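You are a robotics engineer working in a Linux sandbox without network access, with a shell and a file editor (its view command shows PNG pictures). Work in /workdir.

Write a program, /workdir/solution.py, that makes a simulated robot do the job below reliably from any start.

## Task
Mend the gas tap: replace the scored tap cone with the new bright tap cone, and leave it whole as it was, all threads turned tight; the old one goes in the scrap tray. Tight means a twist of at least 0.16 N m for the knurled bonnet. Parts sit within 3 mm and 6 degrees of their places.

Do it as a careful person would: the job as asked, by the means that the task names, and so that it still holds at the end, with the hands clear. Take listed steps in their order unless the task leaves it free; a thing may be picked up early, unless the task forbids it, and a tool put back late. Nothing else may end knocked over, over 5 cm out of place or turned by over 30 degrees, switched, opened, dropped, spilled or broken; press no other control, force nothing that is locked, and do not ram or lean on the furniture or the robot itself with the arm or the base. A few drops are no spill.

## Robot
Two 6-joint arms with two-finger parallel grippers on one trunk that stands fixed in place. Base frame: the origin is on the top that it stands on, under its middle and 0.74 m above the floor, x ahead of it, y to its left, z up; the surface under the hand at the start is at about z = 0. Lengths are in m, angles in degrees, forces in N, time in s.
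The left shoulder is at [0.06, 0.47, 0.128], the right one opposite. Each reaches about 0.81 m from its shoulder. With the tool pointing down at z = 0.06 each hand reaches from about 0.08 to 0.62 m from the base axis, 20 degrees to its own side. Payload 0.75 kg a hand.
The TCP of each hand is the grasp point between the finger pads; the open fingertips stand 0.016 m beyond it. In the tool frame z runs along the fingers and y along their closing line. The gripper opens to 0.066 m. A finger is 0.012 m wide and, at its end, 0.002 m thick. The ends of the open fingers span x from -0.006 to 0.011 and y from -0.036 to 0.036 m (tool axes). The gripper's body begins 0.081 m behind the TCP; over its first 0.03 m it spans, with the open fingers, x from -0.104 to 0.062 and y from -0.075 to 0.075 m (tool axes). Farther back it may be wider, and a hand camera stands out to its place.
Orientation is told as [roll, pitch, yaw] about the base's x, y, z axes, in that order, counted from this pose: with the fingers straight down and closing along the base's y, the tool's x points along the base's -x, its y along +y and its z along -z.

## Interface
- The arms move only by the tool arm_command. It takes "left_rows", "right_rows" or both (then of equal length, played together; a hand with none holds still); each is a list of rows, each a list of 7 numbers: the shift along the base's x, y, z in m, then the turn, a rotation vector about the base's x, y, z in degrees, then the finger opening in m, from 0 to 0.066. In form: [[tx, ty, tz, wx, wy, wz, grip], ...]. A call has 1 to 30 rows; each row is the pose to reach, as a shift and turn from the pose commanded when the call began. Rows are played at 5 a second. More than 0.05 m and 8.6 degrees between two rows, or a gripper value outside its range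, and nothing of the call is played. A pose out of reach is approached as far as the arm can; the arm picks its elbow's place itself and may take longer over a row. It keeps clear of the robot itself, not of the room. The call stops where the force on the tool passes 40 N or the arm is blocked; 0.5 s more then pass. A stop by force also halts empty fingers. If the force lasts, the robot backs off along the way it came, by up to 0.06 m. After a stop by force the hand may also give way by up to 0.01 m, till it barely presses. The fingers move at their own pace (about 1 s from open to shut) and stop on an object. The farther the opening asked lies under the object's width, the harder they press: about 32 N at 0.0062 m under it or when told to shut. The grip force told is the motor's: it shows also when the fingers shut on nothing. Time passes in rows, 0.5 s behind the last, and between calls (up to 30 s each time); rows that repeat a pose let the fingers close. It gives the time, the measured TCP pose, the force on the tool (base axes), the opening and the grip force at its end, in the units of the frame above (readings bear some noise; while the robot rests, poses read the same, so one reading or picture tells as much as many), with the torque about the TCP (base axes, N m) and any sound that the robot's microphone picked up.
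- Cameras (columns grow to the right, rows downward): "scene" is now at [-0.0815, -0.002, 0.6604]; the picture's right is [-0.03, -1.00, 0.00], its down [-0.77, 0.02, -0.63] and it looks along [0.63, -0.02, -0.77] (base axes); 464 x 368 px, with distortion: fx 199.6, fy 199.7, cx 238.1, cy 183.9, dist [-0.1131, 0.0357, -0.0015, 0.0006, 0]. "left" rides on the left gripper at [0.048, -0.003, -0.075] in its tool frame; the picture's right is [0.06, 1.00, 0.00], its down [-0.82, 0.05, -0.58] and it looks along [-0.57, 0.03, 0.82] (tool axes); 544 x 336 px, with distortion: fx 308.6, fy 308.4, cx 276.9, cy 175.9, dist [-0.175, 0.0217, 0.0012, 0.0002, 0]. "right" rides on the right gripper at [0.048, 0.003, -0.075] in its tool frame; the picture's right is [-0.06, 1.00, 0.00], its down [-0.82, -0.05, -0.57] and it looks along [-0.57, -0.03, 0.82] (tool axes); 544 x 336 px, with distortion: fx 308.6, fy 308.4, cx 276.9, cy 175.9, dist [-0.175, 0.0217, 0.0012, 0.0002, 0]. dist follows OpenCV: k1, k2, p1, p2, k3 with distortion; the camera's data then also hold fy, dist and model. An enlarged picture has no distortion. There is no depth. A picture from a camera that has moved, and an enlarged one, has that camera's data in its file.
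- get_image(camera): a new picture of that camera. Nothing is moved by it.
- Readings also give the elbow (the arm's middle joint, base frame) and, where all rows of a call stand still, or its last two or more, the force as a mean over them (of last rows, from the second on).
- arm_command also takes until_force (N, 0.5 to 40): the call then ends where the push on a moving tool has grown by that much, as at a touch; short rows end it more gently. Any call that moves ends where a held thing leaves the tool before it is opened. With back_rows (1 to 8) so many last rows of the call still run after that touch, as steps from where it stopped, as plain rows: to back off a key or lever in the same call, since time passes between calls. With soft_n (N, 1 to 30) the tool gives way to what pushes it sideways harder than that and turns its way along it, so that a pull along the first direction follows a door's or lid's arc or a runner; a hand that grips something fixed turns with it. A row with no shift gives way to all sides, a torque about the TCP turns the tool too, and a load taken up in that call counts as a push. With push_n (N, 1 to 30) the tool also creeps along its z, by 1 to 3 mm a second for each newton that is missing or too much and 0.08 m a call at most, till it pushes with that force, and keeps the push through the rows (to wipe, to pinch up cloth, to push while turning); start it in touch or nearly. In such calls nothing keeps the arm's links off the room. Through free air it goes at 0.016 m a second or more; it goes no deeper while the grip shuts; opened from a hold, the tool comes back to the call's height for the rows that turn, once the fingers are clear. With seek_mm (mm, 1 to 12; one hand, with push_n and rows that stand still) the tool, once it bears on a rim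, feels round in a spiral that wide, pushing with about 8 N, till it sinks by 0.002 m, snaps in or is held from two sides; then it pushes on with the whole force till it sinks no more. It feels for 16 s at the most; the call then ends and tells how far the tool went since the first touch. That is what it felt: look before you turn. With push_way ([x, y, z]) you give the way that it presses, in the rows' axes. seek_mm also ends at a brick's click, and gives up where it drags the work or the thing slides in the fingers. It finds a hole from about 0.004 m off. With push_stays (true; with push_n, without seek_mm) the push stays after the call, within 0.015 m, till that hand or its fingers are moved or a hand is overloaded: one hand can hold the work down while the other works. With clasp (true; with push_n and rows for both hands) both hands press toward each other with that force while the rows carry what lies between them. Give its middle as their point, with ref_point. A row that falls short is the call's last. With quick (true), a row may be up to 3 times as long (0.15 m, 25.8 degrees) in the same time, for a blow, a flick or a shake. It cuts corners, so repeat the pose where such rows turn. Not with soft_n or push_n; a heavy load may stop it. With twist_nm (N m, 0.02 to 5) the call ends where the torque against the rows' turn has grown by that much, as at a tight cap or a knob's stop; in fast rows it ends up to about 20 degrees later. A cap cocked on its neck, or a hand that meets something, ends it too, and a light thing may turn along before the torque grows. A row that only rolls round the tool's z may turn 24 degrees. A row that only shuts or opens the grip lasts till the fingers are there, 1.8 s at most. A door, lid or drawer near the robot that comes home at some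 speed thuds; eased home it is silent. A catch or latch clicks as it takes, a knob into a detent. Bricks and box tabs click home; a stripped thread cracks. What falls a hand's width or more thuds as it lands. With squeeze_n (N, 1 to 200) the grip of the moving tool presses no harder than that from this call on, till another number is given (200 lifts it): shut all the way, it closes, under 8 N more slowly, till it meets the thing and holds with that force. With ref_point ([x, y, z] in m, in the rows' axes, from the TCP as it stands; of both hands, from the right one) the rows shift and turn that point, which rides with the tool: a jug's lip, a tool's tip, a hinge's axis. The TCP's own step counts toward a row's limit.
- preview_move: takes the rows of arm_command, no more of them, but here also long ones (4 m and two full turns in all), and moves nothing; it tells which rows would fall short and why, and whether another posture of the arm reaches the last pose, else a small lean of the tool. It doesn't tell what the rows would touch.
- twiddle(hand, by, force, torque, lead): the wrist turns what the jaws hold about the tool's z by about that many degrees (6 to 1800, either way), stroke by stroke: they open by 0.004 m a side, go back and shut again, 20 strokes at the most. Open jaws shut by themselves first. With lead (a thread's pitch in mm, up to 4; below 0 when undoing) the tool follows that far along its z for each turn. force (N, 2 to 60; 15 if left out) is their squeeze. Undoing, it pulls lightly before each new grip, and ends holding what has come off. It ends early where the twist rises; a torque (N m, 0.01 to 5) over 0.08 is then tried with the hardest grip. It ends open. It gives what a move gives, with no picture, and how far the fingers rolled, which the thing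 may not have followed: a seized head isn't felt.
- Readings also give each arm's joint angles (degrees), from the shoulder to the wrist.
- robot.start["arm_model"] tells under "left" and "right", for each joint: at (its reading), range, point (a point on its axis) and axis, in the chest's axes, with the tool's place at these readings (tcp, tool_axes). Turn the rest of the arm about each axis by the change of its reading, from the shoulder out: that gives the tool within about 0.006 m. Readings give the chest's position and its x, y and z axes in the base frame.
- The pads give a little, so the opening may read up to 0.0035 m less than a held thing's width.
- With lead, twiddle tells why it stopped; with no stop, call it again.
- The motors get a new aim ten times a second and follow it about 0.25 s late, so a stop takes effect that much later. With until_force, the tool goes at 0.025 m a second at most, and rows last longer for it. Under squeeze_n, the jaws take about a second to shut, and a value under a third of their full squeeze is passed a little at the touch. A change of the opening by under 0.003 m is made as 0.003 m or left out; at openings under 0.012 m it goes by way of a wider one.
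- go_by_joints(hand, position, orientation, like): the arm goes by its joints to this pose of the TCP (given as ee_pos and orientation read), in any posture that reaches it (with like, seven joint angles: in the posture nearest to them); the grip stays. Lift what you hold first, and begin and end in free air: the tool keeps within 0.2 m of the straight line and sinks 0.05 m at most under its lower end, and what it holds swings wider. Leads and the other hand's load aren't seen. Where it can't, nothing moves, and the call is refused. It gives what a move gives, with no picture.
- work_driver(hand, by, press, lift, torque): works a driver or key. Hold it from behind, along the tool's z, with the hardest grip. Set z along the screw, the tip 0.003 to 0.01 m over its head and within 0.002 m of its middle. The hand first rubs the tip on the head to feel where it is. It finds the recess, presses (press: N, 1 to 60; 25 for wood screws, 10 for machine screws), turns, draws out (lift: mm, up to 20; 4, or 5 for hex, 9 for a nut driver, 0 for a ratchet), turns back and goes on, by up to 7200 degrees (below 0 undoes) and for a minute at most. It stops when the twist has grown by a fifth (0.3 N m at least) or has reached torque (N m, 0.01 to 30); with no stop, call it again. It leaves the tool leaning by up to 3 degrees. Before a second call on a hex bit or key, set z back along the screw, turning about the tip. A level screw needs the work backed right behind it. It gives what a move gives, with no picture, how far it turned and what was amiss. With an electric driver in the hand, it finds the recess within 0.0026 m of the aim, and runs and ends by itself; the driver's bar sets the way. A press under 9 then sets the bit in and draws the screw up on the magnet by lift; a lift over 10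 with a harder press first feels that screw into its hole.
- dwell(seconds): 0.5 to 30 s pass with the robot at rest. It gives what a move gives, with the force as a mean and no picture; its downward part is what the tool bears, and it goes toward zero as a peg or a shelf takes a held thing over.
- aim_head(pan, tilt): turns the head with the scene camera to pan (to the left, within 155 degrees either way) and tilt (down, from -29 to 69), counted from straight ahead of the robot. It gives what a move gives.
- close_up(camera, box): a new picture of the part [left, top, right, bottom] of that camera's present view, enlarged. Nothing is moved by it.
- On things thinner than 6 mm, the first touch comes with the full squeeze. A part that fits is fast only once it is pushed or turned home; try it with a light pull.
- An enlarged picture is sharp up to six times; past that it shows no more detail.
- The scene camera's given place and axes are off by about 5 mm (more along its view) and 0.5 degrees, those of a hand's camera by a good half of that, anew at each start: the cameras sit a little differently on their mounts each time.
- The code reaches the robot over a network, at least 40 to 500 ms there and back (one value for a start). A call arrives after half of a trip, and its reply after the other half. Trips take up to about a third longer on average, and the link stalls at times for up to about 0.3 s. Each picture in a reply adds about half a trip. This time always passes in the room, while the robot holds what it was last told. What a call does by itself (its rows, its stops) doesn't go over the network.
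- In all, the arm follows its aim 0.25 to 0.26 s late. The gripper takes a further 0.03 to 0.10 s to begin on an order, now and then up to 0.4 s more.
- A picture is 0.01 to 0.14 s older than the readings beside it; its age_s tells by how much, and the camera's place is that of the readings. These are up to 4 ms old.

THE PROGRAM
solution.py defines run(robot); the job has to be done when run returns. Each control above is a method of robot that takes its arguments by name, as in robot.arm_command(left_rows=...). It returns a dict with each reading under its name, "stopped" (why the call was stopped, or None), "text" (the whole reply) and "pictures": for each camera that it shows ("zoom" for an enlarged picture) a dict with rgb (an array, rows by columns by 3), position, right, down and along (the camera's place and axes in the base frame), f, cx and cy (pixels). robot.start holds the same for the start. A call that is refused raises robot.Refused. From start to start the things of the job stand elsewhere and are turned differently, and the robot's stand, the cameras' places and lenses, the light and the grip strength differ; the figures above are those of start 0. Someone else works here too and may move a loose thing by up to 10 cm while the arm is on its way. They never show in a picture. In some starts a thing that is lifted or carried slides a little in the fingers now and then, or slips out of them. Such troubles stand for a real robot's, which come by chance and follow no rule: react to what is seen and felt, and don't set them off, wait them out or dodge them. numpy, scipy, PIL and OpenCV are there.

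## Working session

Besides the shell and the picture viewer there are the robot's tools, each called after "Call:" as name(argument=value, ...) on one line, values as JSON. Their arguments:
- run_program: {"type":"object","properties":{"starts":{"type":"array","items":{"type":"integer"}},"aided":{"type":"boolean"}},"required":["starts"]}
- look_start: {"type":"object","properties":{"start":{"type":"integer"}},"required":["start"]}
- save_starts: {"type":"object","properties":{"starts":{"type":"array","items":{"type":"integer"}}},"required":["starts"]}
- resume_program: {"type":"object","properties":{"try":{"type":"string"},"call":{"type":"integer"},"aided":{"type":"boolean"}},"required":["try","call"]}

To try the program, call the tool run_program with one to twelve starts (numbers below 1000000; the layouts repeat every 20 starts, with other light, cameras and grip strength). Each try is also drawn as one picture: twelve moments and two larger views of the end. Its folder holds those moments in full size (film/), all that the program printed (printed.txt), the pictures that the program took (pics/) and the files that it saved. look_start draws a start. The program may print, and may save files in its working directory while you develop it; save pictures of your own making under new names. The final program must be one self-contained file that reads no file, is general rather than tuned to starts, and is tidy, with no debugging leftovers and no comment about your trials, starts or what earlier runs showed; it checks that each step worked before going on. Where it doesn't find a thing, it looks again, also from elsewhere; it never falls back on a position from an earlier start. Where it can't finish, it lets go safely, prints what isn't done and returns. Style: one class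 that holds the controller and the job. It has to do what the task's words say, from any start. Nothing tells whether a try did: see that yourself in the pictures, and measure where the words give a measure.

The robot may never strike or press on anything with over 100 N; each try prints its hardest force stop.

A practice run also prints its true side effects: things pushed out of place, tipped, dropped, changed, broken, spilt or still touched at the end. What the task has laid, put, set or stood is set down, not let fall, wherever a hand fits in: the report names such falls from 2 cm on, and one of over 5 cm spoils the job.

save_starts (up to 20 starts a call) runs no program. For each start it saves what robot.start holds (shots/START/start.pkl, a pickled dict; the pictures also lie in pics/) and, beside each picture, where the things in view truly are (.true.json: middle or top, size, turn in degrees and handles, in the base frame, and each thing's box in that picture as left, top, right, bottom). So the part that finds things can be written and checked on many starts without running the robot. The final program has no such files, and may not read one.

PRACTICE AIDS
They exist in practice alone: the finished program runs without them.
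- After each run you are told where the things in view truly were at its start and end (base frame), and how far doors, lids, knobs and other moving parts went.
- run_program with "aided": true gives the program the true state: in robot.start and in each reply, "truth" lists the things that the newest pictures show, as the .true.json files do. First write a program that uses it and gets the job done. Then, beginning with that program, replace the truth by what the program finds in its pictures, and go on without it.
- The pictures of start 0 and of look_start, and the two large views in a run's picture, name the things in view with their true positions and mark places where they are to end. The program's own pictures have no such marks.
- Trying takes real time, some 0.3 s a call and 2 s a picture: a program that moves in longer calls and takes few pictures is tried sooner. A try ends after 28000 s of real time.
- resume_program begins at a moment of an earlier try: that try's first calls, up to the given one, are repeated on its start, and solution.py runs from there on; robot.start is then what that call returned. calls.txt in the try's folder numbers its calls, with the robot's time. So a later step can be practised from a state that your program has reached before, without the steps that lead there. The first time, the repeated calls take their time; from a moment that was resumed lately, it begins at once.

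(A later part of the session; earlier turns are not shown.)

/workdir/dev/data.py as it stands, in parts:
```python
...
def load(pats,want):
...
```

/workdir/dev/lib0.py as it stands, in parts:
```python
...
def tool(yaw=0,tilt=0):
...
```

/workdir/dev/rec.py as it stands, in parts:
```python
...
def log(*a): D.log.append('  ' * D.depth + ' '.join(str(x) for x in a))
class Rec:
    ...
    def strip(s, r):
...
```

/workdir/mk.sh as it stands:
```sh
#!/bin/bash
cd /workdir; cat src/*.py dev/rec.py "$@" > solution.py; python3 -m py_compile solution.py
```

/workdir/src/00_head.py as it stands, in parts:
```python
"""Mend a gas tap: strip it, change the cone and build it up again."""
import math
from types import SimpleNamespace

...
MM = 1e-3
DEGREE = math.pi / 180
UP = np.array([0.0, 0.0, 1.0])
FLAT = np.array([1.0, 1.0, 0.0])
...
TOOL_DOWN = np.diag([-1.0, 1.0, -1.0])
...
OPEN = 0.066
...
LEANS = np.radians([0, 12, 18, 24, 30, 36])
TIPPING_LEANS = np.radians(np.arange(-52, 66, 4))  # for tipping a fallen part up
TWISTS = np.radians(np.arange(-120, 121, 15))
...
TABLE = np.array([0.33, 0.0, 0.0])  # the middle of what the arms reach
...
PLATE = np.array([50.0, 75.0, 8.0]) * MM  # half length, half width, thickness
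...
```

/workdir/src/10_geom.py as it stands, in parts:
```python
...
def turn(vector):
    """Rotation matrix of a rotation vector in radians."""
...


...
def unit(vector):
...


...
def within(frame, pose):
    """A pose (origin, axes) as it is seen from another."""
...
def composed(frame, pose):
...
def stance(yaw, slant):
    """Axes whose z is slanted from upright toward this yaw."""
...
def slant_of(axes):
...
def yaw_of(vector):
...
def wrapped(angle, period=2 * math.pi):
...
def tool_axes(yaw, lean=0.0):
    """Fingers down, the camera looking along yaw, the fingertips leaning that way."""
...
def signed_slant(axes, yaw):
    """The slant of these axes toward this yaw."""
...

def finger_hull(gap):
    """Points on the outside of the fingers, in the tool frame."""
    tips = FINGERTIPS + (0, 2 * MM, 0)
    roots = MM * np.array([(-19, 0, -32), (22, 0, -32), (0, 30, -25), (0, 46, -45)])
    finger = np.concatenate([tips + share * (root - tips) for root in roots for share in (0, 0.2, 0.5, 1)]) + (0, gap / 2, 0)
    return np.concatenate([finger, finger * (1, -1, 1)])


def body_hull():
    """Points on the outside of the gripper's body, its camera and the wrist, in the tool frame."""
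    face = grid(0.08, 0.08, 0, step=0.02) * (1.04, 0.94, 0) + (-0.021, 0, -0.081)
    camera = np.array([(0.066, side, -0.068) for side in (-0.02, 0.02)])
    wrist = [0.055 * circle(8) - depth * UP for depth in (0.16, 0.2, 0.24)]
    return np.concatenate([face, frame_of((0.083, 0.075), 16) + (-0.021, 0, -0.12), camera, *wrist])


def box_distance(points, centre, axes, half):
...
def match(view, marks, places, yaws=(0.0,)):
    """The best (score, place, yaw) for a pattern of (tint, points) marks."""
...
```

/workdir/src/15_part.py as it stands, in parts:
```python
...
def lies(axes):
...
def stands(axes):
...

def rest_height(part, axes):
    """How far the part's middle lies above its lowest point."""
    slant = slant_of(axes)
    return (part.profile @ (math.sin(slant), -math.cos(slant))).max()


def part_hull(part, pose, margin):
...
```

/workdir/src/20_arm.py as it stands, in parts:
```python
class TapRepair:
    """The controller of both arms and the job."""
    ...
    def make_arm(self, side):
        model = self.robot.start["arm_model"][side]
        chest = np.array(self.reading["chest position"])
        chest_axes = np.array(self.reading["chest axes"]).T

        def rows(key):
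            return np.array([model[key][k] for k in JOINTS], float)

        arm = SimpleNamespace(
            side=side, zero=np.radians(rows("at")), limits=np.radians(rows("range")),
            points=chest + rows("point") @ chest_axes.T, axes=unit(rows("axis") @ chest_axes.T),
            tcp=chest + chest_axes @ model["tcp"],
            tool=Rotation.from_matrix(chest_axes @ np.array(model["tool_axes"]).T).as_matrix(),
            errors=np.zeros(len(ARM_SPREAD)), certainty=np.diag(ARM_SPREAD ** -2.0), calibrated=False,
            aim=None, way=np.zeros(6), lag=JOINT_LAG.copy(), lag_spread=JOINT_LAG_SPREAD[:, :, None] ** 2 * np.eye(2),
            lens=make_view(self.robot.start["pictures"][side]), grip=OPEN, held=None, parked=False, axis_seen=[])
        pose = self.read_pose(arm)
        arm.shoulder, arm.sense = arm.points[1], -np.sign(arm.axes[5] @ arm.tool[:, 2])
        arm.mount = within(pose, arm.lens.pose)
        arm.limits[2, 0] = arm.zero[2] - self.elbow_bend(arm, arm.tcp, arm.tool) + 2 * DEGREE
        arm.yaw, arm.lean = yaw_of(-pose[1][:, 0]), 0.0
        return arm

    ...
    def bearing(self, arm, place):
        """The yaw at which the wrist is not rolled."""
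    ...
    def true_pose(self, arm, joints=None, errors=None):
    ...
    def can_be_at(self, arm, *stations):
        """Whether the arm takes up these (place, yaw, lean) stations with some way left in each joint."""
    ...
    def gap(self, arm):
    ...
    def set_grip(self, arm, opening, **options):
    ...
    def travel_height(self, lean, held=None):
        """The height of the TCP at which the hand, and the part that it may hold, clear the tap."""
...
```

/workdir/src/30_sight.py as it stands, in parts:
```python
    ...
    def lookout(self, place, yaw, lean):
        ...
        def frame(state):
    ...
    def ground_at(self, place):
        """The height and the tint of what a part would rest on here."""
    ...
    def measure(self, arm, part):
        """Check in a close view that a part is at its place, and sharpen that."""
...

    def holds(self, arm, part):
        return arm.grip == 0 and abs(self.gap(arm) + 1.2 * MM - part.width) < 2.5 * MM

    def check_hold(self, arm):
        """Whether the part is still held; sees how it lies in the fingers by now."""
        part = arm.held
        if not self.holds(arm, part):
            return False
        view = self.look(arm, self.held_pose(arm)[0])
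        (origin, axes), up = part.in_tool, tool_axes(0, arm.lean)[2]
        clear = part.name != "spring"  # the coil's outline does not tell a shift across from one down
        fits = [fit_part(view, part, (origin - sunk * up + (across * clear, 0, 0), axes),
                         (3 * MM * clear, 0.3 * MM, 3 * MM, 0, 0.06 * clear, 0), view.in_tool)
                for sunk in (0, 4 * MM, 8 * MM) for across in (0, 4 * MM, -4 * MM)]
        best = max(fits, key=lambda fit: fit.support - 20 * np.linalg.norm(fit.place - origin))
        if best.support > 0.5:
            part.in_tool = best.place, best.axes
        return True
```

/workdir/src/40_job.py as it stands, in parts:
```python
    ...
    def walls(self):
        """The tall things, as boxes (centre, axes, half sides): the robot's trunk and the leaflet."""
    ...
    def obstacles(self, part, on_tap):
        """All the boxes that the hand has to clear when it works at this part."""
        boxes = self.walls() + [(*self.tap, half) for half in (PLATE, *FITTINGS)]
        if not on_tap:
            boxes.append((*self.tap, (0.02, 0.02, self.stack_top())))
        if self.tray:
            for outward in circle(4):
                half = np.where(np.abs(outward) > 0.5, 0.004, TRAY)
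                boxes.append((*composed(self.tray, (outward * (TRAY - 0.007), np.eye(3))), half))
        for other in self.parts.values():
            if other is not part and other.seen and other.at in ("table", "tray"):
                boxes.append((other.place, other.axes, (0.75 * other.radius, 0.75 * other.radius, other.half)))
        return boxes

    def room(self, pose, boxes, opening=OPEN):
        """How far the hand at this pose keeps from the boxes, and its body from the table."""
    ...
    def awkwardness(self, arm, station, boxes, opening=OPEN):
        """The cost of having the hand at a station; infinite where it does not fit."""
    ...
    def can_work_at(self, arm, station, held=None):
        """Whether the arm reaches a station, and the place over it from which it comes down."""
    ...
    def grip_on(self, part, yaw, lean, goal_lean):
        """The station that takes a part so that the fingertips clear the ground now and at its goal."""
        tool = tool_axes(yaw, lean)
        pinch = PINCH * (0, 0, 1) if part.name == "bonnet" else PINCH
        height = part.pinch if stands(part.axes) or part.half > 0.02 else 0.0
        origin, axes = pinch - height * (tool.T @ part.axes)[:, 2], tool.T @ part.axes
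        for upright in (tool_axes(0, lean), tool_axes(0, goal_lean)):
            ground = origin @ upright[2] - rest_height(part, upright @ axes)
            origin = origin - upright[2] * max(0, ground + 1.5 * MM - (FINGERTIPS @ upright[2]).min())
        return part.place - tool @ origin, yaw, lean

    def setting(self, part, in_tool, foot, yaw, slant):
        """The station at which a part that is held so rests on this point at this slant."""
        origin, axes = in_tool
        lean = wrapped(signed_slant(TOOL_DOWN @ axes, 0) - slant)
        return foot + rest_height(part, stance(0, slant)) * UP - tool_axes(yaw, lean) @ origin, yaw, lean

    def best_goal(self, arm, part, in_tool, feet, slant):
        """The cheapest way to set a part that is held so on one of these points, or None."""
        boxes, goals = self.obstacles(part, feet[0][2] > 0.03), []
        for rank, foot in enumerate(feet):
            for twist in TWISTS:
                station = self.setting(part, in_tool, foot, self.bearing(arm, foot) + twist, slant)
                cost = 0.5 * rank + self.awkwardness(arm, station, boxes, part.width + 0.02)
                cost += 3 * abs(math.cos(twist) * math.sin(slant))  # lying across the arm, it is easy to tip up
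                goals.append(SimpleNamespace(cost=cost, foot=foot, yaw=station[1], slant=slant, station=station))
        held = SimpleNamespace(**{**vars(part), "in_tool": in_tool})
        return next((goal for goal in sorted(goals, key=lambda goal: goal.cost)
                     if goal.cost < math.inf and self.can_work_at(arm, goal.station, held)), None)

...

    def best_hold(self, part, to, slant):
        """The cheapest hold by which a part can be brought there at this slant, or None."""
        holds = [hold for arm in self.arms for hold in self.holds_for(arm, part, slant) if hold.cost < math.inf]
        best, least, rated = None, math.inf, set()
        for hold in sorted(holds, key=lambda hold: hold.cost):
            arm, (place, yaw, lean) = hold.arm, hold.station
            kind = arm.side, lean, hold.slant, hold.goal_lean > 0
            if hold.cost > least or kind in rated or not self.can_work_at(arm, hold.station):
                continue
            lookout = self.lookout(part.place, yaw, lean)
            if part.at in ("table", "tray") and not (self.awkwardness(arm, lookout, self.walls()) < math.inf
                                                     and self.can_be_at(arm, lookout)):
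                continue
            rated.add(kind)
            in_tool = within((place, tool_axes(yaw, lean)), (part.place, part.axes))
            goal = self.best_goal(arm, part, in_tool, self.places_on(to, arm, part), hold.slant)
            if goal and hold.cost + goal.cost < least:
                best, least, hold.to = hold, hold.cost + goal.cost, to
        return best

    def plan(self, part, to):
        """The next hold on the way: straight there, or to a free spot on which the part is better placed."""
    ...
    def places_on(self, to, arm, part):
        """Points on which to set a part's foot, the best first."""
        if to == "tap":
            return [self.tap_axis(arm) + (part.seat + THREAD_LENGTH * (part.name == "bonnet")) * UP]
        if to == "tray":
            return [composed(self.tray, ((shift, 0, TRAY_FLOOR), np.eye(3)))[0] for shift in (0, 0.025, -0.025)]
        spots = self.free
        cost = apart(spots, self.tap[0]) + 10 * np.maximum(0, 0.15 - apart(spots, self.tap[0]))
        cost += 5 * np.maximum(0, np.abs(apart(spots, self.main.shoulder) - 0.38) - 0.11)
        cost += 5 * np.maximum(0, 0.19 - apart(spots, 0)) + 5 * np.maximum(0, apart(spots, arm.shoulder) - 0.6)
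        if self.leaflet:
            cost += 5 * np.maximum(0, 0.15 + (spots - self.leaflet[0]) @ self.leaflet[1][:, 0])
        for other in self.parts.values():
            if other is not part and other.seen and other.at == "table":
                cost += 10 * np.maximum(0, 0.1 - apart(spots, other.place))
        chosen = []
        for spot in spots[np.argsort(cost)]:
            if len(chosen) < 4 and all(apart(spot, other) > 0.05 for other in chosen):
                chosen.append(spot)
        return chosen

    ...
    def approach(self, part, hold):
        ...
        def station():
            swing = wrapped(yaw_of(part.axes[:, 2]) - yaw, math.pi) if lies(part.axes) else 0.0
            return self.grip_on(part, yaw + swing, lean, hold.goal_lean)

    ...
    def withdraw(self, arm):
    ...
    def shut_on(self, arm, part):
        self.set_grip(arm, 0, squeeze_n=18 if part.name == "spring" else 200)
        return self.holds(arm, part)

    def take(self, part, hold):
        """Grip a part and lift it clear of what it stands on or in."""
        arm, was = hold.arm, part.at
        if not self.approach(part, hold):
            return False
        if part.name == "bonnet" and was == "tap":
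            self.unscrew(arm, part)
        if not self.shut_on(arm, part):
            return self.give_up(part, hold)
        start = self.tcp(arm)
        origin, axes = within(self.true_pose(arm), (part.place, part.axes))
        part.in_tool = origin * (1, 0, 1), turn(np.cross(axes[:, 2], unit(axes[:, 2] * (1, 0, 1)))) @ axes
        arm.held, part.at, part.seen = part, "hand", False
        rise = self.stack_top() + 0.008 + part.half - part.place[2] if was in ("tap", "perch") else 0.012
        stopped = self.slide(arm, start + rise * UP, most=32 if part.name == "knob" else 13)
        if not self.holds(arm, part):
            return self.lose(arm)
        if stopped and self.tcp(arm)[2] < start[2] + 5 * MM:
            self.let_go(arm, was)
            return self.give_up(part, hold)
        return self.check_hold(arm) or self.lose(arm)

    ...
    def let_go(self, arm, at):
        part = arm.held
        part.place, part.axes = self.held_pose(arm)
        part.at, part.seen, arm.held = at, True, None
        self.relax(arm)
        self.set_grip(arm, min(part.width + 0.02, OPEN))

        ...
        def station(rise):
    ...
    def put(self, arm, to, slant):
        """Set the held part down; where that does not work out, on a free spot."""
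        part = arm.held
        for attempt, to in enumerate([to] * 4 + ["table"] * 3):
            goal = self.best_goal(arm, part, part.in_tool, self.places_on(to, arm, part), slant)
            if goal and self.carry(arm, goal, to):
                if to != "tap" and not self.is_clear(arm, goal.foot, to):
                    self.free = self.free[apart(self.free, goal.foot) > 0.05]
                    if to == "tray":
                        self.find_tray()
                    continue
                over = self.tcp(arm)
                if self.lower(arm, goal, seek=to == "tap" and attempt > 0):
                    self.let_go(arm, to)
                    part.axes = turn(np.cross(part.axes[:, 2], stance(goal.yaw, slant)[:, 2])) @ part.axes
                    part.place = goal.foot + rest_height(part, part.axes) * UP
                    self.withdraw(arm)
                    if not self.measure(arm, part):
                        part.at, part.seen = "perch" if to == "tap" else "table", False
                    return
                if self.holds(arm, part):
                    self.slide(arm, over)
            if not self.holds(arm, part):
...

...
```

```bash
cd /workdir/dev && cat > plantest.py <<'E'
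from L import *
import time
from multiprocessing import Pool
def job_for(n):
    f=glob.glob('/workdir/runs/029_start%d'%n)[0]
    st=pickle.load(open('/workdir/shots/%d/start.pkl'%n,'rb'))
    job=TapRepair(SimpleNamespace(start=st))
    S=pickle.load(open(f+'/states.pkl','rb')); d,_=pickle.loads(S[min(S)])
    job.tap,job.tray,job.leaflet,job.free=d['tap'],d['tray'],d['leaflet'],d['free']; job.main=[a for a in job.arms if a.side==d['main'].side][0]
    for p in job.parts.values():
        if p.at=='tap': p.place=job.tap[0]+(p.seat+p.half)*UP
    c=job.parts['new cone']; c.place=d['parts']['new cone'].place+c.half*UP; c.seen=True
    return job
def one(seed):
    rng=np.random.default_rng(seed); n=int(rng.choice([1,2,3,4,5,6,7,8,10,11,12,13])); job=job_for(n)
    order=['knob','bonnet','spindle','spring','old cone']; k=rng.integers(5); name=order[k]
    for o in order[:k]:
        p=job.parts[o]; p.place=job.places_on('table',job.main,p)[0]+p.half*UP; p.at='table'
    part=job.parts[name]; spot=job.places_on('table',job.main,part)[0]; part.at='table'
    while True:
        foot=job.tap[0]+rng.uniform(0,1)*(spot-job.tap[0])+rng.normal(0,.06,3)*FLAT
        part.axes=stance(rng.uniform(0,6.28),rng.choice(part.rests[1:])); part.place=foot+rest_height(part,part.axes)*UP
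        H=part_hull(part,(part.place,part.axes),0)
        if min(box_distance(H,*b).min() for b in job.obstacles(part,False))>0 and job.ground_at(foot)[0]==0: break
    out='%2d %-8s s%3.0f at %s dplate %3.0f:'%(n,name,slant_of(part.axes)/DEGREE,(foot-job.tap[0])[:2]*1e3,1e3*box_distance(H,*job.tap,PLATE).min()); t0=time.time()
    for step in range(6):
        try: h=job.plan(part,'table')
        except RuntimeError: return False,out+' NONE',step,time.time()-t0
        place,yaw,lean=h.station; it=within((place,tool_axes(yaw,lean)),(part.place,part.axes))
        g=job.best_goal(h.arm,part,it,job.places_on('table',h.arm,part),h.slant)
        out+=' [%s tw%.0f l%.0f>%.0f tw%.0f c%.1f+%.1f]'%(h.arm.side[0],(yaw-job.bearing(h.arm,place))/DEGREE,lean/DEGREE,h.goal_lean/DEGREE,(g.yaw-job.bearing(h.arm,g.foot))/DEGREE,h.cost,g.cost)
        part.place,part.axes=composed((g.station[0],tool_axes(*g.station[1:])),it)
        if stands(part.axes): return True,out,step+1,time.time()-t0
    return False,out+' LOOP',6,time.time()-t0
if __name__=='__main__':
    R=Pool(2).map(one,range(int(sys.argv[1]),int(sys.argv[2])),1)
    for i,r in enumerate(R):
        if not r[0] or i<14: print(r[1])
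    print(np.mean([r[0] for r in R]),np.bincount([r[2] for r in R if r[0]]),np.mean([r[3] for r in R]))
E
export OMP_NUM_THREADS=1 OPENBLAS_NUM_THREADS=1; time python3 plantest.py 0 60
```

```text
12 spring   s 90 at [-276.36  -91.18] dplate 220: [r tw-72 l0>0 tw-90 c0.8+0.9] [r tw-90 l0>0 tw-90 c0.9+0.9] [r tw-90 l0>0 tw-90 c0.9+0.9] [r tw-90 l0>0 tw-90 c0.9+0.9] [r tw-90 l0>0 tw-90 c0.9+0.9] [r tw-90 l0>0 tw-90 c0.9+0.9] LOOP
 6 spindle  s102 at [-163.69   33.71] dplate  88: NONE
12 bonnet   s180 at [-131.15    5.75] dplate  61: [r tw-30 l56>-34 tw90 c5.6+3.4] [r tw91 l44>-46 tw30 c5.7+5.0]
11 knob     s 87 at [-73.06 210.72] dplate 120: [l tw46 l52>-35 tw-45 c3.8+2.0]
10 old cone s 84 at [-29.   147.53] dplate  51: [l tw9 l0>0 tw90 c0.1+1.0] [l tw-85 l-36>48 tw-15 c2.5+2.3]
10 old cone s 84 at [-218.45  195.85] dplate 182: [l tw40 l44>-40 tw0 c2.3+2.2]
 6 spindle  s102 at [-219.48   32.14] dplate 149: [l tw29 l56>-46 tw0 c6.2+3.9]
13 spring   s 90 at [   4.29 -286.9 ] dplate 202: [r tw-58 l-36>54 tw45 c2.2+5.6]
10 bonnet   s180 at [-162.56  167.65] dplate 126: [l tw-15 l48>-42 tw90 c2.3+3.5] [l tw-89 l-40>50 tw-15 c3.5+2.8]
 6 old cone s 84 at [-140.42   47.32] dplate  68: [l tw-135 l32>-52 tw0 c6.5+4.8]
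11 old cone s 84 at [-59.87  70.22] dplate   1: NONE
 2 knob     s 87 at [  28.48 -121.46] dplate  29: [r tw-46 l56>-31 tw60 c7.6+2.5]
 8 bonnet   s180 at [-14.86 172.7 ] dplate  78: [l tw59 l-40>50 tw-75 c2.4+4.1] [l tw-74 l-32>58 tw-15 c2.7+5.9]
12 old cone s 84 at [-216.77   23.44] dplate 143: [r tw68 l24>24 tw-90 c7.2+2.5] [r tw94 l36>-48 tw0 c2.6+2.6]
13 spring   s 90 at [ -67.   -268.47] dplate 185: NONE
 4 spring   s 90 at [-174.26  -32.22] dplate 117: NONE
11 bonnet   s 90 at [-106.51  -47.13] dplate  36: [l tw-116 l0>0 tw-90 c1.5+0.9] [l tw-90 l0>0 tw-90 c0.9+0.9] [l tw-90 l0>0 tw-90 c0.9+0.9] [l tw-90 l0>0 tw-90 c0.9+0.9] [l tw-90 l0>0 tw-90 c0.9+0.9] [l tw-90 l0>0 tw-90 c0.9+0.9] LOOP
 7 knob     s 87 at [ -31.94 -136.59] dplate  46: NONE
 1 spring   s 90 at [ 65.1  -26.22] dplate   6: NONE
13 knob     s 87 at [-84.28 -25.37] dplate  21: [r tw-48 l30>30 tw-90 c1.8+2.3] [r tw90 l0>0 tw90 c0.9+0.9] [r tw90 l0>0 tw90 c0.9+0.9] [r tw90 l0>0 tw90 c0.9+0.9] [r tw90 l0>0 tw90 c0.9+0.9] [r tw90 l0>0 tw90 c0.9+0.9] LOOP
 2 bonnet   s 90 at [-76.87 -99.85] dplate  16: NONE
13 spindle  s102 at [-100.6   -25.33] dplate  41: [r tw48 l0>0 tw-90 c4.7+0.9] [r tw-91 l0>0 tw-90 c0.9+0.9] [r tw-91 l0>0 tw-90 c0.9+0.9] [r tw-91 l0>0 tw-90 c0.9+0.9] [r tw-91 l0>0 tw-90 c0.9+0.9] [r tw-91 l0>0 tw-90 c0.9+0.9] LOOP
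13 spindle  s102 at [-101.22   76.95] dplate  44: [r tw37 l0>0 tw-90 c2.7+0.9] [r tw-91 l0>0 tw-90 c0.9+0.9] [r tw-91 l0>0 tw-90 c0.9+0.9] [r tw-91 l0>0 tw-90 c0.9+0.9] [r tw-91 l0>0 tw-90 c0.9+0.9] [r tw-91 l0>0 tw-90 c0.9+0.9] LOOP
13 old cone s 84 at [-285.49   17.16] dplate 225: NONE
 5 spring   s 90 at [-39.85  85.23] dplate   2: NONE
0.7666666666666667 [ 0 19 25  2] 0.6440589586893718
real	0m20.352s
user	0m39.400s
sys	0m0.211s
```

```bash
cd /workdir/dev && python3 - <<'E'
from plantest import *
job=job_for(13); arm=job.arms[0]
for top in (.129,.08):
  job.stack_top=lambda:top
  for r in (.25,.32,.38,.44,.5):
    print('top',top,'r',r)
    for lean in (-48,-36,44,56):
        row=''
        for tw in range(0,181,15):
            p=arm.shoulder*FLAT+r*np.array([.8,-.6,0])+.02*UP; st=(p,job.bearing(arm,p)+tw*DEGREE,lean*DEGREE)
            row+=('#' if job.can_work_at(arm,st) else 'o' if job.can_be_at(arm,st) else '.')+('L' if job.can_be_at(arm,job.lookout(p,*st[1:])) else ' ')+' '
        print('  l%3d'%lean,row,'h %.3f'%job.travel_height(lean*DEGREE))
E
```

```text
top 0.129 r 0.25
  l-48 #L #L #L #L #L #L #L #L #L #L #L #L .   h 0.166
  l-36 #L #L #L #L #L #L #L #L #L #L #L .L .   h 0.165
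  l 44 .L #L #L #L #L #L #L #L #L #L #L .  .   h 0.165
  l 56 .L .L #L #L #L #L #L #L #L #L #L .  .   h 0.165
top 0.129 r 0.32
  l-48 oL oL #L #L #L #L #L #L #L #L #L #L .   h 0.166
  l-36 #L #L #L #L #L #L #L #L #L #L #L .L .   h 0.165
  l 44 .L #L #L #L #L #L #L #L #L #L #L .L .   h 0.165
  l 56 .L #L #L #L #L #L #L #L #L #L oL .L .   h 0.165
top 0.129 r 0.38
  l-48 oL oL oL #L #L #L #L #L #L #L #L #L .   h 0.166
  l-36 #L #L #L #L #L #L #L #L #L #L #L .L .   h 0.165
  l 44 .L .L #L #L #L #L #L #L #L #L o  o  .   h 0.165
  l 56 .L #L #L #L #L #L #L #L #L oL o  o  .   h 0.165
top 0.129 r 0.44
  l-48 .L .L oL oL #L #L #L #L #L #L #L #L .   h 0.166
  l-36 oL oL oL #L #L #L #L #L #L #L #L .L .   h 0.165
  l 44 .L .L #L #L #L #L #L #L #L o  o  o  .   h 0.165
  l 56 .L #L #L #L #L #L #L #L #L o  .  .  .   h 0.165
top 0.129 r 0.5
  l-48 .L .L .L .L oL #L #L #L #L #L #L .L .   h 0.166
  l-36 .L .L .L oL oL #L #L #L #L #L #L .L .   h 0.165
  l 44 .L .L #L #L #L #L #L #  o  .  .  .  .   h 0.165
  l 56 .L oL #L #L #L #L #L #  .  .  .  .  .   h 0.165
top 0.08 r 0.25
  l-48 #L #L #L #L #L #L #L #L #L #L #L #L .   h 0.117
  l-36 #L #L #L #L #L #L #L #L #L #L #L .L .   h 0.116
  l 44 .L #L #L #L #L #L #L #L #L #L #L .  .   h 0.116
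  l 56 .L .L #L #L #L #L #L #L #L #L #L .  .   h 0.116
top 0.08 r 0.32
  l-48 #L #L #L #L #L #L #L #L #L #L #L #L .   h 0.117
  l-36 #L #L #L #L #L #L #L #L #L #L #L .L .   h 0.116
  l 44 .L #L #L #L #L #L #L #L #L #L #L .L .   h 0.116
  l 56 .L #L #L #L #L #L #L #L #L #L #L .L .   h 0.116
top 0.08 r 0.38
  l-48 oL oL #L #L #L #L #L #L #L #L #L oL .   h 0.117
  l-36 #L #L #L #L #L #L #L #L #L #L #L .L .   h 0.116
  l 44 .L .L #L #L #L #L #L #L #L #L #L #L .   h 0.116
  l 56 .L #L #L #L #L #L #L #L #L #L oL oL .   h 0.116
top 0.08 r 0.44
  l-48 .L .L oL #L #L #L #L #L #L #L #L oL .   h 0.117
  l-36 oL #L #L #L #L #L #L #L #L #L #L .L .   h 0.116
  l 44 .L .L #L #L #L #L #L #L #L #  o  o  .   h 0.116
  l 56 .L #L #L #L #L #L #L #L #L o  .  .  .   h 0.116
top 0.08 r 0.5
  l-48 .L .L .L .L oL #L #L #L #L #L #L .L .   h 0.117
  l-36 .L .L .L oL #L #L #L #L #L #L #L .L .   h 0.116
  l 44 .L .L #L #L #L #L #L #  #  .  .  .  .   h 0.116
  l 56 .L oL #L #L #L #L #L #  .  .  .  .  .   h 0.116
```

```bash
cd /workdir && python3 - <<'E'
s=open('src/40_job.py').read()
s=s.replace('''        height = part.pinch if stands(part.axes) or part.half > 0.02 else 0.0
        origin, axes = pinch - height * (tool.T @ part.axes)[:, 2], tool.T @ part.axes
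''','''        axes = tool.T @ part.axes
        origin = pinch - part.pinch * axes[:, 2] * (stands(part.axes) or part.half > 0.02 and not crosswise(axes))
''')
s=s.replace('''        lean = wrapped(signed_slant(TOOL_DOWN @ axes, 0) - slant)
''','''        lean = 0.0 if crosswise(axes) else wrapped(signed_slant(TOOL_DOWN @ axes, 0) - slant)
''')
s=s.replace('''        boxes, goals = self.obstacles(part, feet[0][2] > 0.03), []
''','''        boxes, goals = self.obstacles(part, feet[0][2] > 0.03), []
        opening = min(width_in(part, in_tool[1]) + 0.02, OPEN)
''')
a=s.index("                cost = 0.5 * rank"); b=s.index("    def best_hold")
s=s[:a]+'''                cost = 0.4 * rank + self.awkwardness(arm, station, boxes, opening)
                goals.append(SimpleNamespace(cost=cost, foot=foot, yaw=station[1], slant=slant, station=station))
        for goal in sorted(goals, key=lambda goal: goal.cost)[:40]:
            there = SimpleNamespace(**vars(part))
            there.in_tool, there.at = in_tool, "table"
            there.place, there.axes = composed((goal.station[0], tool_axes(*goal.station[1:])), in_tool)
            if goal.cost < math.inf and self.can_work_at(arm, goal.station, there):
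                if goal.foot[2] > 0 or not lies(there.axes) or self.can_tip_up(arm, there):
                    return goal
        return None

    def can_tip_up(self, arm, part):
        return any(hold.cost < 7 and self.can_take(part, hold) for hold in self.holds_for(arm, part, 0.0))

    def can_take(self, part, hold):
        """Whether the arm reaches a hold and, for a loose part, the lookout before it."""
        lookout = self.lookout(part.place, *hold.station[1:])
        return self.can_work_at(hold.arm, hold.station) and (part.at in ("tap", "perch") or (
            self.awkwardness(hold.arm, lookout, self.walls()) < math.inf and self.can_be_at(hold.arm, lookout)))

    def holds_for(self, arm, part, slant):
        """The ways in which this arm could take a part that is to end at this slant."""
        bearing, boxes = self.bearing(arm, part.place), self.obstacles(part, part.at in ("tap", "perch"))
        yaws, leans = bearing + TWISTS, TIPPING_LEANS if abs(slant - slant_of(part.axes)) > 1 else LEANS
        if lies(part.axes):
            quarters = np.arange(0, 4, 1 if leans is LEANS else 2) * math.pi / 2
            yaws = bearing + wrapped(yaw_of(part.axes[:, 2]) + quarters - bearing)
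            leans = TIPPING_LEANS[1::3] if leans is LEANS else leans
        for yaw, lean in itertools.product(yaws, [0.0] if part.name == "bonnet" and part.at == "tap" else leans):
            axes = tool_axes(yaw, lean).T @ part.axes
            extra = 2 * sum(side == arm.side and abs(wrapped(yaw - other)) < 0.5 for side, other in part.failed)
            extra += (arm is not self.main) + 3 * crosswise(axes)
            for goal_slant in {slant, -slant}:
                goal_lean = self.setting(part, (UP, axes), UP, yaw, goal_slant)[2]
                if TIPPING_LEANS[0] <= goal_lean <= TIPPING_LEANS[-1]:
                    station = self.grip_on(part, yaw, lean, goal_lean)
                    openings = np.minimum(width_in(part, axes) + np.array([0.028, 0.01]), OPEN)
                    costs = [self.awkwardness(arm, station, boxes, opening) for opening in openings] + np.array([0, 2])
                    yield SimpleNamespace(cost=costs.min() + extra, opening=openings[costs.argmin()], arm=arm,
                                          station=station, slant=goal_slant, goal_lean=goal_lean)

'''+s[b:]
a=s.index("            if hold.cost > least or kind in rated"); b=s.index("            rated.add(kind)")
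s=s[:a]+'''            if hold.cost > least or kind in rated or not self.can_take(part, hold):
                continue
'''+s[b:]
s=s.replace("kind = arm.side, lean, hold.slant, hold.goal_lean > 0","kind = arm.side, round(hold.goal_lean, 2), hold.slant")
s=s.replace("if other is not part and other.seen and other.at in (\"table\", \"tray\"):","if other.name != part.name and other.seen and other.at in (\"table\", \"tray\"):")
s=s.replace("if len(chosen) < 4 and all","if len(chosen) < 6 and all")
s=s.replace("swing = wrapped(yaw_of(part.axes[:, 2]) - yaw, math.pi) if","swing = wrapped(yaw_of(part.axes[:, 2]) - yaw, math.pi / 2) if")
s=s.replace('''        part.in_tool = origin * (1, 0, 1), turn(np.cross(axes[:, 2], unit(axes[:, 2] * (1, 0, 1)))) @ axes
''','''        squared = unit(axes[:, 2] * ((0, 1, 0) if crosswise(axes) else (1, 0, 1)))
        part.in_tool = origin * (1, 0, 1), turn(np.cross(axes[:, 2], squared)) @ axes
''')
s=s.replace('''        self.set_grip(arm, 0, squeeze_n=18 if part.name == "spring" else 200)
''','''        arm.width = width_in(part, self.true_pose(arm)[1].T @ part.axes)
        self.set_grip(arm, 0, squeeze_n=18 if part.name == "spring" else 200)
''')
s=s.replace("self.set_grip(arm, min(part.width + 0.02, OPEN))","self.set_grip(arm, arm.width + 0.02)")
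s=s.replace('''                    self.let_go(arm, to)
                    part.axes = turn(np.cross(part.axes[:, 2], stance(goal.yaw, slant)[:, 2])) @ part.axes
                    part.place = goal.foot + rest_height(part, part.axes) * UP
                    self.withdraw(arm)
                    if not self.measure(arm, part):
''','''                    self.let_go(arm, to)
                    self.withdraw(arm)
                    if stands(part.axes):
                        part.place, part.axes = goal.foot + part.half * UP, turn(np.cross(part.axes[:, 2], UP)) @ part.axes
                    if not self.measure(arm, part):
''')
s=s.replace("self.holds(arm, part)","self.holds(arm)")
open('src/40_job.py','w').write(s)
s=open('src/30_sight.py').read()
s=s.replace('''    def holds(self, arm, part):
        return arm.grip == 0 and abs(self.gap(arm) + 1.2 * MM - part.width) < 2.5 * MM''','''    def holds(self, arm):
        return arm.grip == 0 and abs(self.gap(arm) + 1.2 * MM - arm.width) < 2.5 * MM''').replace("self.holds(arm, part)","self.holds(arm)")
open('src/30_sight.py','w').write(s)
s=open('src/20_arm.py').read()
s=s.replace("grip=OPEN, held=None, parked=False, axis_seen=[])","grip=OPEN, width=0.0, held=None, parked=False, axis_seen=[])")
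open('src/20_arm.py','w').write(s)
s=open('src/15_part.py').read()
s=s.replace('''def rest_height(''','''def crosswise(axes):
    """Whether a part with these axes in the tool frame is held by its two ends."""
    return abs(axes[1, 2]) > 0.7


def width_in(part, axes):
    """What the fingers span of a part that has these axes in the tool frame."""
    return 2 * part.half if crosswise(axes) else part.width


def rest_height(''',1)
open('src/15_part.py','w').write(s)
s=open('src/00_head.py').read()
s=s.replace("import math\n","import itertools\nimport math\n")
open('src/00_head.py','w').write(s)
s=open('dev/plantest.py').read()
s=s.replace("return False,out+' NONE',","return False,out+' NONE world %s finite holds %d'%(foot[:2]*1e3,sum(h.cost<1e9 for a in job.arms for h in job.holds_for(a,part,slant_of(part.axes)))),")
open('dev/plantest.py','w').write(s)
E
./mk.sh; cd dev; export OMP_NUM_THREADS=1 OPENBLAS_NUM_THREADS=1; time python3 plantest.py 0 100
```

```text
12 spring   s 90 at [-276.36  -91.18] dplate 220: [r tw-72 l0>0 tw-30 c0.8+0.3] [r tw-29 l-40>50 tw-15 c3.9+3.7]
 6 spindle  s102 at [-163.69   33.71] dplate  88: [l tw-37 l36>0 tw0 c5.9+0.4] [l tw-95 l-36>64 tw-30 c6.0+6.2]
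12 bonnet   s180 at [-131.15    5.75] dplate  61: [r tw-30 l56>-34 tw-15 c5.6+2.4] [r tw-15 l48>-42 tw0 c2.3+3.0]
11 knob     s 87 at [-73.06 210.72] dplate 120: [l tw46 l52>-35 tw-45 c3.8+2.0]
10 old cone s 84 at [-29.   147.53] dplate  51: [l tw9 l0>0 tw-15 c0.1+0.2] [l tw-16 l44>-40 tw0 c2.1+2.1]
10 old cone s 84 at [-218.45  195.85] dplate 182: [l tw40 l44>-40 tw0 c2.3+2.1]
 6 spindle  s102 at [-219.48   32.14] dplate 149: [l tw29 l56>-46 tw0 c6.2+3.8]
13 spring   s 90 at [   4.29 -286.9 ] dplate 202: [r tw-58 l-36>54 tw45 c2.2+5.6]
10 bonnet   s180 at [-162.56  167.65] dplate 126: [l tw74 l-40>50 tw-15 c2.5+2.7] [l tw-15 l-40>50 tw-15 c4.8+2.8]
 6 old cone s 84 at [-140.42   47.32] dplate  68: [l tw-135 l32>-52 tw0 c6.5+4.6]
11 old cone s 84 at [-59.87  70.22] dplate   1: NONE world [272.52 169.23] finite holds 0
 2 knob     s 87 at [  28.48 -121.46] dplate  29: [r tw-46 l56>-31 tw60 c7.6+2.4]
 8 bonnet   s180 at [-14.86 172.7 ] dplate  78: [l tw59 l-40>50 tw30 c2.4+2.8] [l tw-150 l0>0 tw-15 c1.6+0.2] [l tw-15 l48>-42 tw105 c2.3+3.7]
12 old cone s 84 at [-216.77   23.44] dplate 143: [r tw-20 l0>0 tw15 c4.5+0.6] [r tw100 l-20>64 tw-15 c1.9+3.8]
 5 bonnet   s180 at [-92.22  71.01] dplate  22: [l tw119 l-44>46 tw-15 c4.9+2.2] [l tw-15 l0>0 tw-15 c0.2+0.2] [l tw-15 l0>0 tw-15 c0.2+0.2] [l tw-15 l0>0 tw-15 c0.2+0.2] [l tw-15 l0>0 tw-15 c0.2+0.2] [l tw-15 l0>0 tw-15 c0.2+0.2] LOOP
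 7 knob     s 87 at [ -31.94 -136.59] dplate  46: NONE world [286.75 -34.36] finite holds 6
 1 spring   s 90 at [ 65.1  -26.22] dplate   6: NONE world [ 448.41 -124.98] finite holds 2
 5 knob     s180 at [-114.42  142.12] dplate  76: [l tw89 l-36>57 tw-30 c2.5+5.6] [l tw-30 l0>0 tw-30 c0.3+0.3] [l tw-30 l0>0 tw-30 c0.3+0.3] [l tw-30 l0>0 tw-30 c0.3+0.3] [l tw-30 l0>0 tw-30 c0.3+0.3] [l tw-30 l0>0 tw-30 c0.3+0.3] LOOP
 2 spring   s 90 at [-122.39   43.29] dplate  63: [l tw-59 l24>0 tw75 c7.0+1.7] [r tw14 l0>0 tw15 c0.1+0.2] [r tw15 l0>0 tw15 c0.2+0.2] [r tw15 l0>0 tw15 c0.2+0.2] [r tw15 l0>0 tw15 c0.2+0.2] [r tw15 l0>0 tw15 c0.2+0.2] LOOP
 2 spring   s 90 at [-84.29 -33.94] dplate  26: [r tw19 l12>12 tw15 c4.5+0.7] [r tw15 l0>0 tw15 c0.2+0.2] [r tw15 l0>0 tw15 c0.2+0.2] [r tw15 l0>0 tw15 c0.2+0.2] [r tw15 l0>0 tw15 c0.2+0.2] [r tw15 l0>0 tw15 c0.2+0.2] LOOP
0.93 [ 0 34 54  5] 0.989724543094635
real	0m51.024s
user	1m39.702s
sys	0m0.324s
```

```bash
cd /workdir && python3 - <<'E'
s=open('src/40_job.py').read()
s=s.replace('''                cost = 0.4 * rank + self.awkwardness(arm, station, boxes, opening)
''','''                cost = 0.4 * rank + self.awkwardness(arm, station, boxes, opening)
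                cost += 2 * abs(math.sin(slant) * (tool_axes(twist, station[2]) @ in_tool[1])[0, 2])  # best lying across the arm
''')
a=s.index("                if TIPPING_LEANS[0] <= goal_lean"); b=s.index("    def best_hold")
s=s[:a]+'''                if abs(goal_lean) > TIPPING_LEANS[-1]:
                    continue
                station = self.grip_on(part, yaw, lean, goal_lean)
                in_tool = within((station[0], tool_axes(yaw, lean)), (part.place, part.axes))
                there = self.setting(part, in_tool, TABLE, 0.0, goal_slant)[0], tool_axes(0, goal_lean)
                if self.room(there, []) > 4 * MM:
                    openings = np.minimum(width_in(part, axes) + np.array([0.028, 0.01]), OPEN)
                    costs = [self.awkwardness(arm, station, boxes, opening) for opening in openings] + np.array([0, 2])
                    yield SimpleNamespace(cost=costs.min() + extra, opening=openings[costs.argmin()], arm=arm,
                                          station=station, in_tool=in_tool, slant=goal_slant, goal_lean=goal_lean)

'''+s[b:]
s=s.replace('''            arm, (place, yaw, lean) = hold.arm, hold.station
            kind = arm.side,''','''            kind = hold.arm.side,''')
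s=s.replace('''            in_tool = within((place, tool_axes(yaw, lean)), (part.place, part.axes))
            goal = self.best_goal(arm, part, in_tool, self.places_on(to, arm, part), hold.slant)''','''            goal = self.best_goal(hold.arm, part, hold.in_tool, self.places_on(to, hold.arm, part), hold.slant)''')
open('src/40_job.py','w').write(s)
s=open('src/10_geom.py').read()
s=s.replace("def body_hull():","@functools.cache\ndef body_hull():").replace("def finger_hull(gap):","@functools.cache\ndef finger_hull(gap):")
open('src/10_geom.py','w').write(s)
s=open('src/00_head.py').read()
s=s.replace("import itertools\n","import functools\nimport itertools\n")
open('src/00_head.py','w').write(s)
E
./mk.sh; cd dev; export OMP_NUM_THREADS=1 OPENBLAS_NUM_THREADS=1; time python3 plantest.py 0 160 | tail -n +15
```

```text
 7 knob     s 87 at [ -31.94 -136.59] dplate  46: NONE world [286.75 -34.36] finite holds 6
 1 spring   s 90 at [ 65.1  -26.22] dplate   6: NONE world [ 448.41 -124.98] finite holds 2
 1 spring   s 90 at [65.79 11.57] dplate   6: NONE world [449.11 -87.18] finite holds 4
 6 spindle  s102 at [-64.65 -44.51] dplate   3: NONE world [218.44   7.76] finite holds 2
0.96875 [ 0 57 98] 0.6351966395974159
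real	0m52.266s
user	1m42.964s
sys	0m0.452s
```

Call:
run_program(starts=[0,9,12,13], aided=true)

```text
start 0: the program ran to its end; ended at 959 s after 712 calls; force stops 0; side effects: none; picture: runs/031_start0/film.png
truly, at the start (base frame, m): bright tap cone middle [0.42, 0.033, 0.024], turned -86.0 degrees; knurled bonnet middle [0.33, 0.05, 0.079], turned -90.0 degrees; tap knob middle [0.33, 0.05, 0.127], turned -90.0 degrees; scrap tray top [0.313, -0.21, 0.006], turned -57.0 degrees; scrap tray middle [0.313, -0.21, 0.018], turned -57.0 degrees; leaflet middle [0.564, 0.106, 0.133], turned -92.0 degrees
truly, at the end (base frame, m): knurled bonnet middle [0.33, 0.05, 0.079], turned 46.0 degrees; tap knob middle [0.33, 0.05, 0.127], turned 11.0 degrees; scored tap cone middle [0.319, -0.209, 0.03], turned -107.0 degrees; scrap tray top [0.313, -0.21, 0.006], turned -57.0 degrees; scrap tray middle [0.313, -0.21, 0.018], turned -57.0 degrees
The tap is mended.
done 958.5

start 9: the program ran to its end; ended at 852 s after 693 calls; force stops 0; side effects: none; picture: runs/031_start9/film.png
truly, at the start (base frame, m): bright tap cone middle [0.212, 0.16, 0.024], turned 60.0 degrees; knurled bonnet middle [0.33, 0.0, 0.079], turned -90.0 degrees; tap knob middle [0.33, 0.0, 0.127], turned -90.0 degrees; scrap tray top [0.316, -0.194, 0.006], turned -97.0 degrees; scrap tray middle [0.316, -0.194, 0.018], turned -97.0 degrees; leaflet middle [0.605, 0.013, 0.133], turned -92.0 degrees
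truly, at the end (base frame, m): knurled bonnet middle [0.33, 0.0, 0.079], turned 103.0 degrees; tap knob middle [0.33, 0.0, 0.127], turned -75.0 degrees; scored tap cone middle [0.321, -0.193, 0.03], turned -103.0 degrees; scrap tray top [0.316, -0.194, 0.006], turned -97.0 degrees; scrap tray middle [0.316, -0.194, 0.018], turned -97.0 degrees
The tap is mended.
done 851.7

start 12: the program ran to its end; ended at 679 s after 681 calls; force stops 0; side effects: none; picture: runs/031_start12/film.png
truly, at the start (base frame, m): bright tap cone middle [0.396, 0.056, 0.024], turned 7.0 degrees; knurled bonnet middle [0.38, -0.05, 0.079], turned -90.0 degrees; tap knob middle [0.38, -0.05, 0.127], turned -90.0 degrees; scrap tray top [0.271, -0.241, 0.006], turned -112.0 degrees; scrap tray middle [0.271, -0.241, 0.018], turned -112.0 degrees; leaflet middle [0.63, -0.082, 0.133], turned -104.0 degrees
truly, at the end (base frame, m): bright tap cone middle [0.379, -0.05, 0.068], turned 85.0 degrees; knurled bonnet middle [0.38, -0.05, 0.079], turned 97.0 degrees; tap knob middle [0.379, -0.05, 0.127], turned -93.0 degrees; scored tap cone middle [0.277, -0.233, 0.03], turned -94.0 degrees; scrap tray top [0.271, -0.241, 0.006], turned -112.0 degrees; scrap tray middle [0.271, -0.241, 0.018], turned -112.0 degrees
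The tap is mended.
done 679.5

start 13: the program ran to its end; ended at 869 s after 705 calls; force stops 0; side effects: none; picture: runs/031_start13/film.png
truly, at the start (base frame, m): bright tap cone middle [0.246, 0.016, 0.024], turned -70.0 degrees; knurled bonnet middle [0.38, -0.1, 0.079], turned -90.0 degrees; tap knob middle [0.38, -0.1, 0.127], turned -90.0 degrees; scrap tray top [0.261, -0.305, 0.006], turned -124.0 degrees; scrap tray middle [0.261, -0.305, 0.018], turned -124.0 degrees; leaflet middle [0.617, -0.195, 0.133], turned -73.0 degrees
truly, at the end (base frame, m): knurled bonnet middle [0.38, -0.1, 0.079], turned 77.0 degrees; tap knob middle [0.38, -0.1, 0.127], turned -101.0 degrees; scored tap cone middle [0.264, -0.309, 0.03], turned -103.0 degrees; scrap tray top [0.261, -0.305, 0.006], turned -124.0 degrees; scrap tray middle [0.261, -0.305, 0.018], turned -124.0 degrees
The tap is mended.
done 869.3
```

```bash
cd /workdir && cat > dev/tab.py <<'E'
import re,sys,glob
for f in sys.argv[1:]:
    print('==',f)
    row=''
    for l in open(f+'/log.txt'):
        s=l.strip()
        m=re.match(r'(bring|screw_on|press_home|line_up)\[(\d+)\] (.*?) (->|\.\.\.) ?(\w*)',s)
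        if m:
            if row: print(row)
            row=('%s %s %s'%(m[2],m[3] if m[1]=='bring' else m[1],m[5] if m[1]!='bring' else '')).ljust(20)
            if m[1]=='line_up': row+=s.split('yaw')[-1]
        m=re.match(r'plan\[.*-> hold (\w)\w+ c\S+ yaw(\S+) lean(\S+) \S+ (\w+)',s)
        if m: row+=' |%s%s%s'%(m[1],m[2],'' if m[3]=='0>0' else ' L'+m[3])
        m=re.match(r'(check_hold|measure|sight|find_on_tap)\[\d+\].*-> (\w+)( \| truth-est \((.*?)\) tilt (\d+)/(\d+))?',s)
        if m:
            e=[float(x) for x in m[4].split(',')] if m[4] else [0,0,0]
            big=max(map(abs,e))>3.5 or (m[4] and abs(int(m[5])-int(m[6]))>3)
            row+=' %s%s'%(m[1][0],'' if m[2]=='True' else '!')+('(%.0f,%.0f,%.0f t%s/%s)'%(*e,m[5],m[6]) if big else '')
        m=re.match(r'(lower|is_clear|shut_on|tighten|approach|carry)\[(\d+)\].*-> False',s)
        if m: row+=' %s%s!'%(m[1].upper(),m[2])
        m=re.match(r'(lose|give_up|find|calibrate)\[(\d+)\]',s)
        if m: row+=' %s%s'%(m[1].upper(),m[2])
        m=re.match(r'(slide|move_over)\[(\d+)\].*-> (?!None)(\w+)',s)
        if m: row+=' %s%s:%s'%(m[1],m[2],m[3])
        if s.startswith('!!') and 'torque grew' not in s: row+=' <%s>'%re.sub(r'stopped in row \d+ \(\w+ hand\): |; the commanded.*|call | t [\d.]+','',s[3:])
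        if 'Error' in s: row+=' '+s
    print(row); print('  ',open(f+'/printed.txt').read().strip().replace('\n',' '))
E
python3 dev/tab.py runs/031_start{0,9,12,13}; grep -h -E 'tighten|screw_on|passage' runs/031_start*/log.txt | cut -c1-170; grep -h 'likeness' runs/031_start*/log.txt | awk '{print $3,$4,$NF}' | sed 's/ fit//; s/ cone/cone/' | sort -k1,1 -k2,2n | awk '{a[$1]=a[$1]" "$2} END{for(k in a) print k,a[k]}' | cut -c1-150
```

```text
== runs/031_start0
 CALIBRATE10 FIND22 s
27 knob table        |l-57 m m <40  pop> c c m
72 bonnet table      |l-57 m m c c m
177 spindle table    |l-57 m m c c m
224 spring table     |l-57 m m c c m
272 old cone tray    |r62 L12>12 CALIBRATE274 m m c c m
340 new cone tap     |l-5 L12>12 s m m c c m
391 line_up True     -87.0/91 m m m
422 spring tap       |l-48 L0>-0 s m m c c m
462 spindle tap      |l-78 L0>-0 s m m c c m
497 bonnet tap       |l-46 L0>-0 s m m c c m
544 screw_on True    m m m
618 knob tap         |l-74 L0>-0 APPROACH618! s m!(-51,10,0 t0/0) GIVE_UP623 FIND630 s |l-170 L24>24 s m m c c m
678 press_home True  m m <696  snap> m
   The tap is mended. done 958.5
== runs/031_start9
 CALIBRATE10 FIND22 s
27 knob table        |l-60 m m <37  pop> c c m
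70 bonnet table      |l-60 m m c c m
177 spindle table    |l-60 m m c c m
218 spring table     |l-60 m m c c m
267 old cone tray    |r60 CALIBRATE269 m m c c(5,0,-3 t1/1) m(4,1,0 t0/0)
331 new cone tap     |l-64 L0>-0 s m m c c m
375 line_up True     90.0/-91 m m m
416 spring tap       |l-66 s m m c c m
451 spindle tap      |l-46 L0>-0 s m m c c m
491 bonnet tap       |l-48 L0>-0 s m m c c m
535 screw_on True    m m m
619 knob tap         |l-88 L0>-0 s m m c c m
657 press_home True  m m <678  snap> m
   The tap is mended. done 851.7
== runs/031_start12
 CALIBRATE10 FIND22 s
27 knob table        |r53 m m <36  pop> c c m
69 bonnet table      |r53 m m c c m
170 spindle table    |r53 m m c c m
214 spring table     |r53 m m c c m
263 old cone tray    |r53 m m c c m
311 new cone tap     |r58 L18>18 s m m c c m
361 line_up True     88.0/-90 m m m
396 spring tap       |r15 s m m c c m
432 spindle tap      |r75 L0>-0 s m m c c m
469 bonnet tap       |r78 L0>-0 s m m c c m
512 screw_on True    m m m
592 knob tap         |r67 L0>-0 s m m c c m
633 press_home True  m m <664  snap> m
   The tap is mended. done 679.5
== runs/031_start13
 CALIBRATE10 FIND22 s(0,-4,0 t0/0)
27 knob table        |r49 m m <41  pop> c c m
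77 bonnet table      |r49 m m c c(5,-2,-0 t1/0) m(4,-4,0 t0/0)
176 spindle table    |r49 m m c c m(2,-4,0 t0/0)
221 spring table     |r49 m m c(0,0,6 t1/0) c(2,3,4 t0/0) m
269 old cone tray    |r49 m m slide282:stopped <288 the held thing left the tool> LOSE290 FIND292 f |r49 L0>-1 m m c c(5,0,-2 t0/0) m
344 new cone tap     |r69 L0>-0 s m m c c m
386 line_up True     -96.0/-90 m m m
419 spring tap       |r18 s m(4,3,1 t0/0) m(4,3,1 t0/0) c(4,3,4 t0/0) c(1,1,4 t1/1) m
460 spindle tap      |r74 L0>-0 s(2,-5,1 t0/0) m(1,-5,2 t0/0) m(2,-4,2 t0/0) c c m
498 bonnet tap       |r95 s(4,-4,-0 t0/0) m(4,-4,0 t0/0) m(5,-4,0 t0/0) c(5,-2,1 t0/0) c m
548 screw_on True    m m m
626 knob tap         |r77 L0>-0 s m m c c m
663 press_home True  m m <688  snap> m
   The tap is mended. done 869.3
      read_passage[344] l new cone -> None | truth-est (-1.3,-1.3,-0.3) tilt 0/0 yaw -86.0/92
        .passage_of None
        .passage_of 1.6
screw_on[544] bonnet -> True
  tighten[597] l bonnet -> True | tcp (334.2,52.8,91.7) tilt 0.3 F [-2, 2, -1] Mz 0.34 gap 38.1
      read_passage[314] r new cone -> None | truth-est (1.4,-0.9,-1.4) tilt 0/0 yaw 7.0/-173
        .passage_of -3.03
screw_on[512] bonnet -> True
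  tighten[568] r bonnet -> True | tcp (377.6,-45.8,91.4) tilt 0.4 F [0, -3, 0] Mz 0.60 gap 38.5
      read_passage[347] r new cone -> None | truth-est (1.2,-4.1,0.2) tilt 0/0 yaw -70.0/-64
        .passage_of -1.12
screw_on[548] bonnet -> True
  tighten[599] r bonnet -> True | tcp (385.7,-101.4,90.0) tilt 0.2 F [-1, -4, 0] Mz 0.47 gap 38.4
      read_passage[335] l new cone -> None | truth-est (0.6,-1.0,-0.2) tilt 0/0 yaw 60.0/-121
        .passage_of None
        .passage_of -2.1
screw_on[535] bonnet -> True
  tighten[597] l bonnet -> True | tcp (331.7,-2.6,86.6) tilt 0.3 F [-3, 3, 0] Mz 0.49 gap 38.2
spindle  0.776 0.824 0.843 0.843 0.852 0.852 0.861 0.869 0.879 0.88 0.88 0.897 0.917 0.925 0.926 0.926 0.935 0.935 0.935 0.935 0.953 0.953 0.953 0.972
oldcone  0.149 0.176 0.283 0.308 0.42 0.558 0.562 0.619 0.673 0.692 0.695 0.702 0.705 0.709 0.714 0.724 0.724 0.726 0.743 0.755 0.757 0.779 0.904
knob  0 0.562 0.61 0.625 0.646 0.646 0.652 0.671 0.682 0.685 0.695 0.7 0.7 0.7 0.7 0.701 0.716 0.72 0.722 0.727 0.727 0.741 0.741 0.744 0.747 0.753 0.
spring  0.324 0.331 0.393 0.407 0.416 0.416 0.417 0.43 0.454 0.475 0.48 0.508 0.517 0.541 0.561 0.574 0.576 0.6 0.627 0.689 0.7 0.733 0.736 0.786
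newcone  0.505 0.708 0.712 0.736 0.743 0.75 0.76 0.764 0.767 0.769 0.769 0.779 0.798 0.798 0.798 0.804 0.808 0.816 0.825 0.864 0.867 0.875 0.888 0.894
bonnet  0.679 0.689 0.694 0.701 0.709 0.709 0.716 0.716 0.716 0.724 0.724 0.724 0.731 0.731 0.731 0.739 0.752 0.754 0.754 0.769 0.776 0.782 0.785 0.79
```

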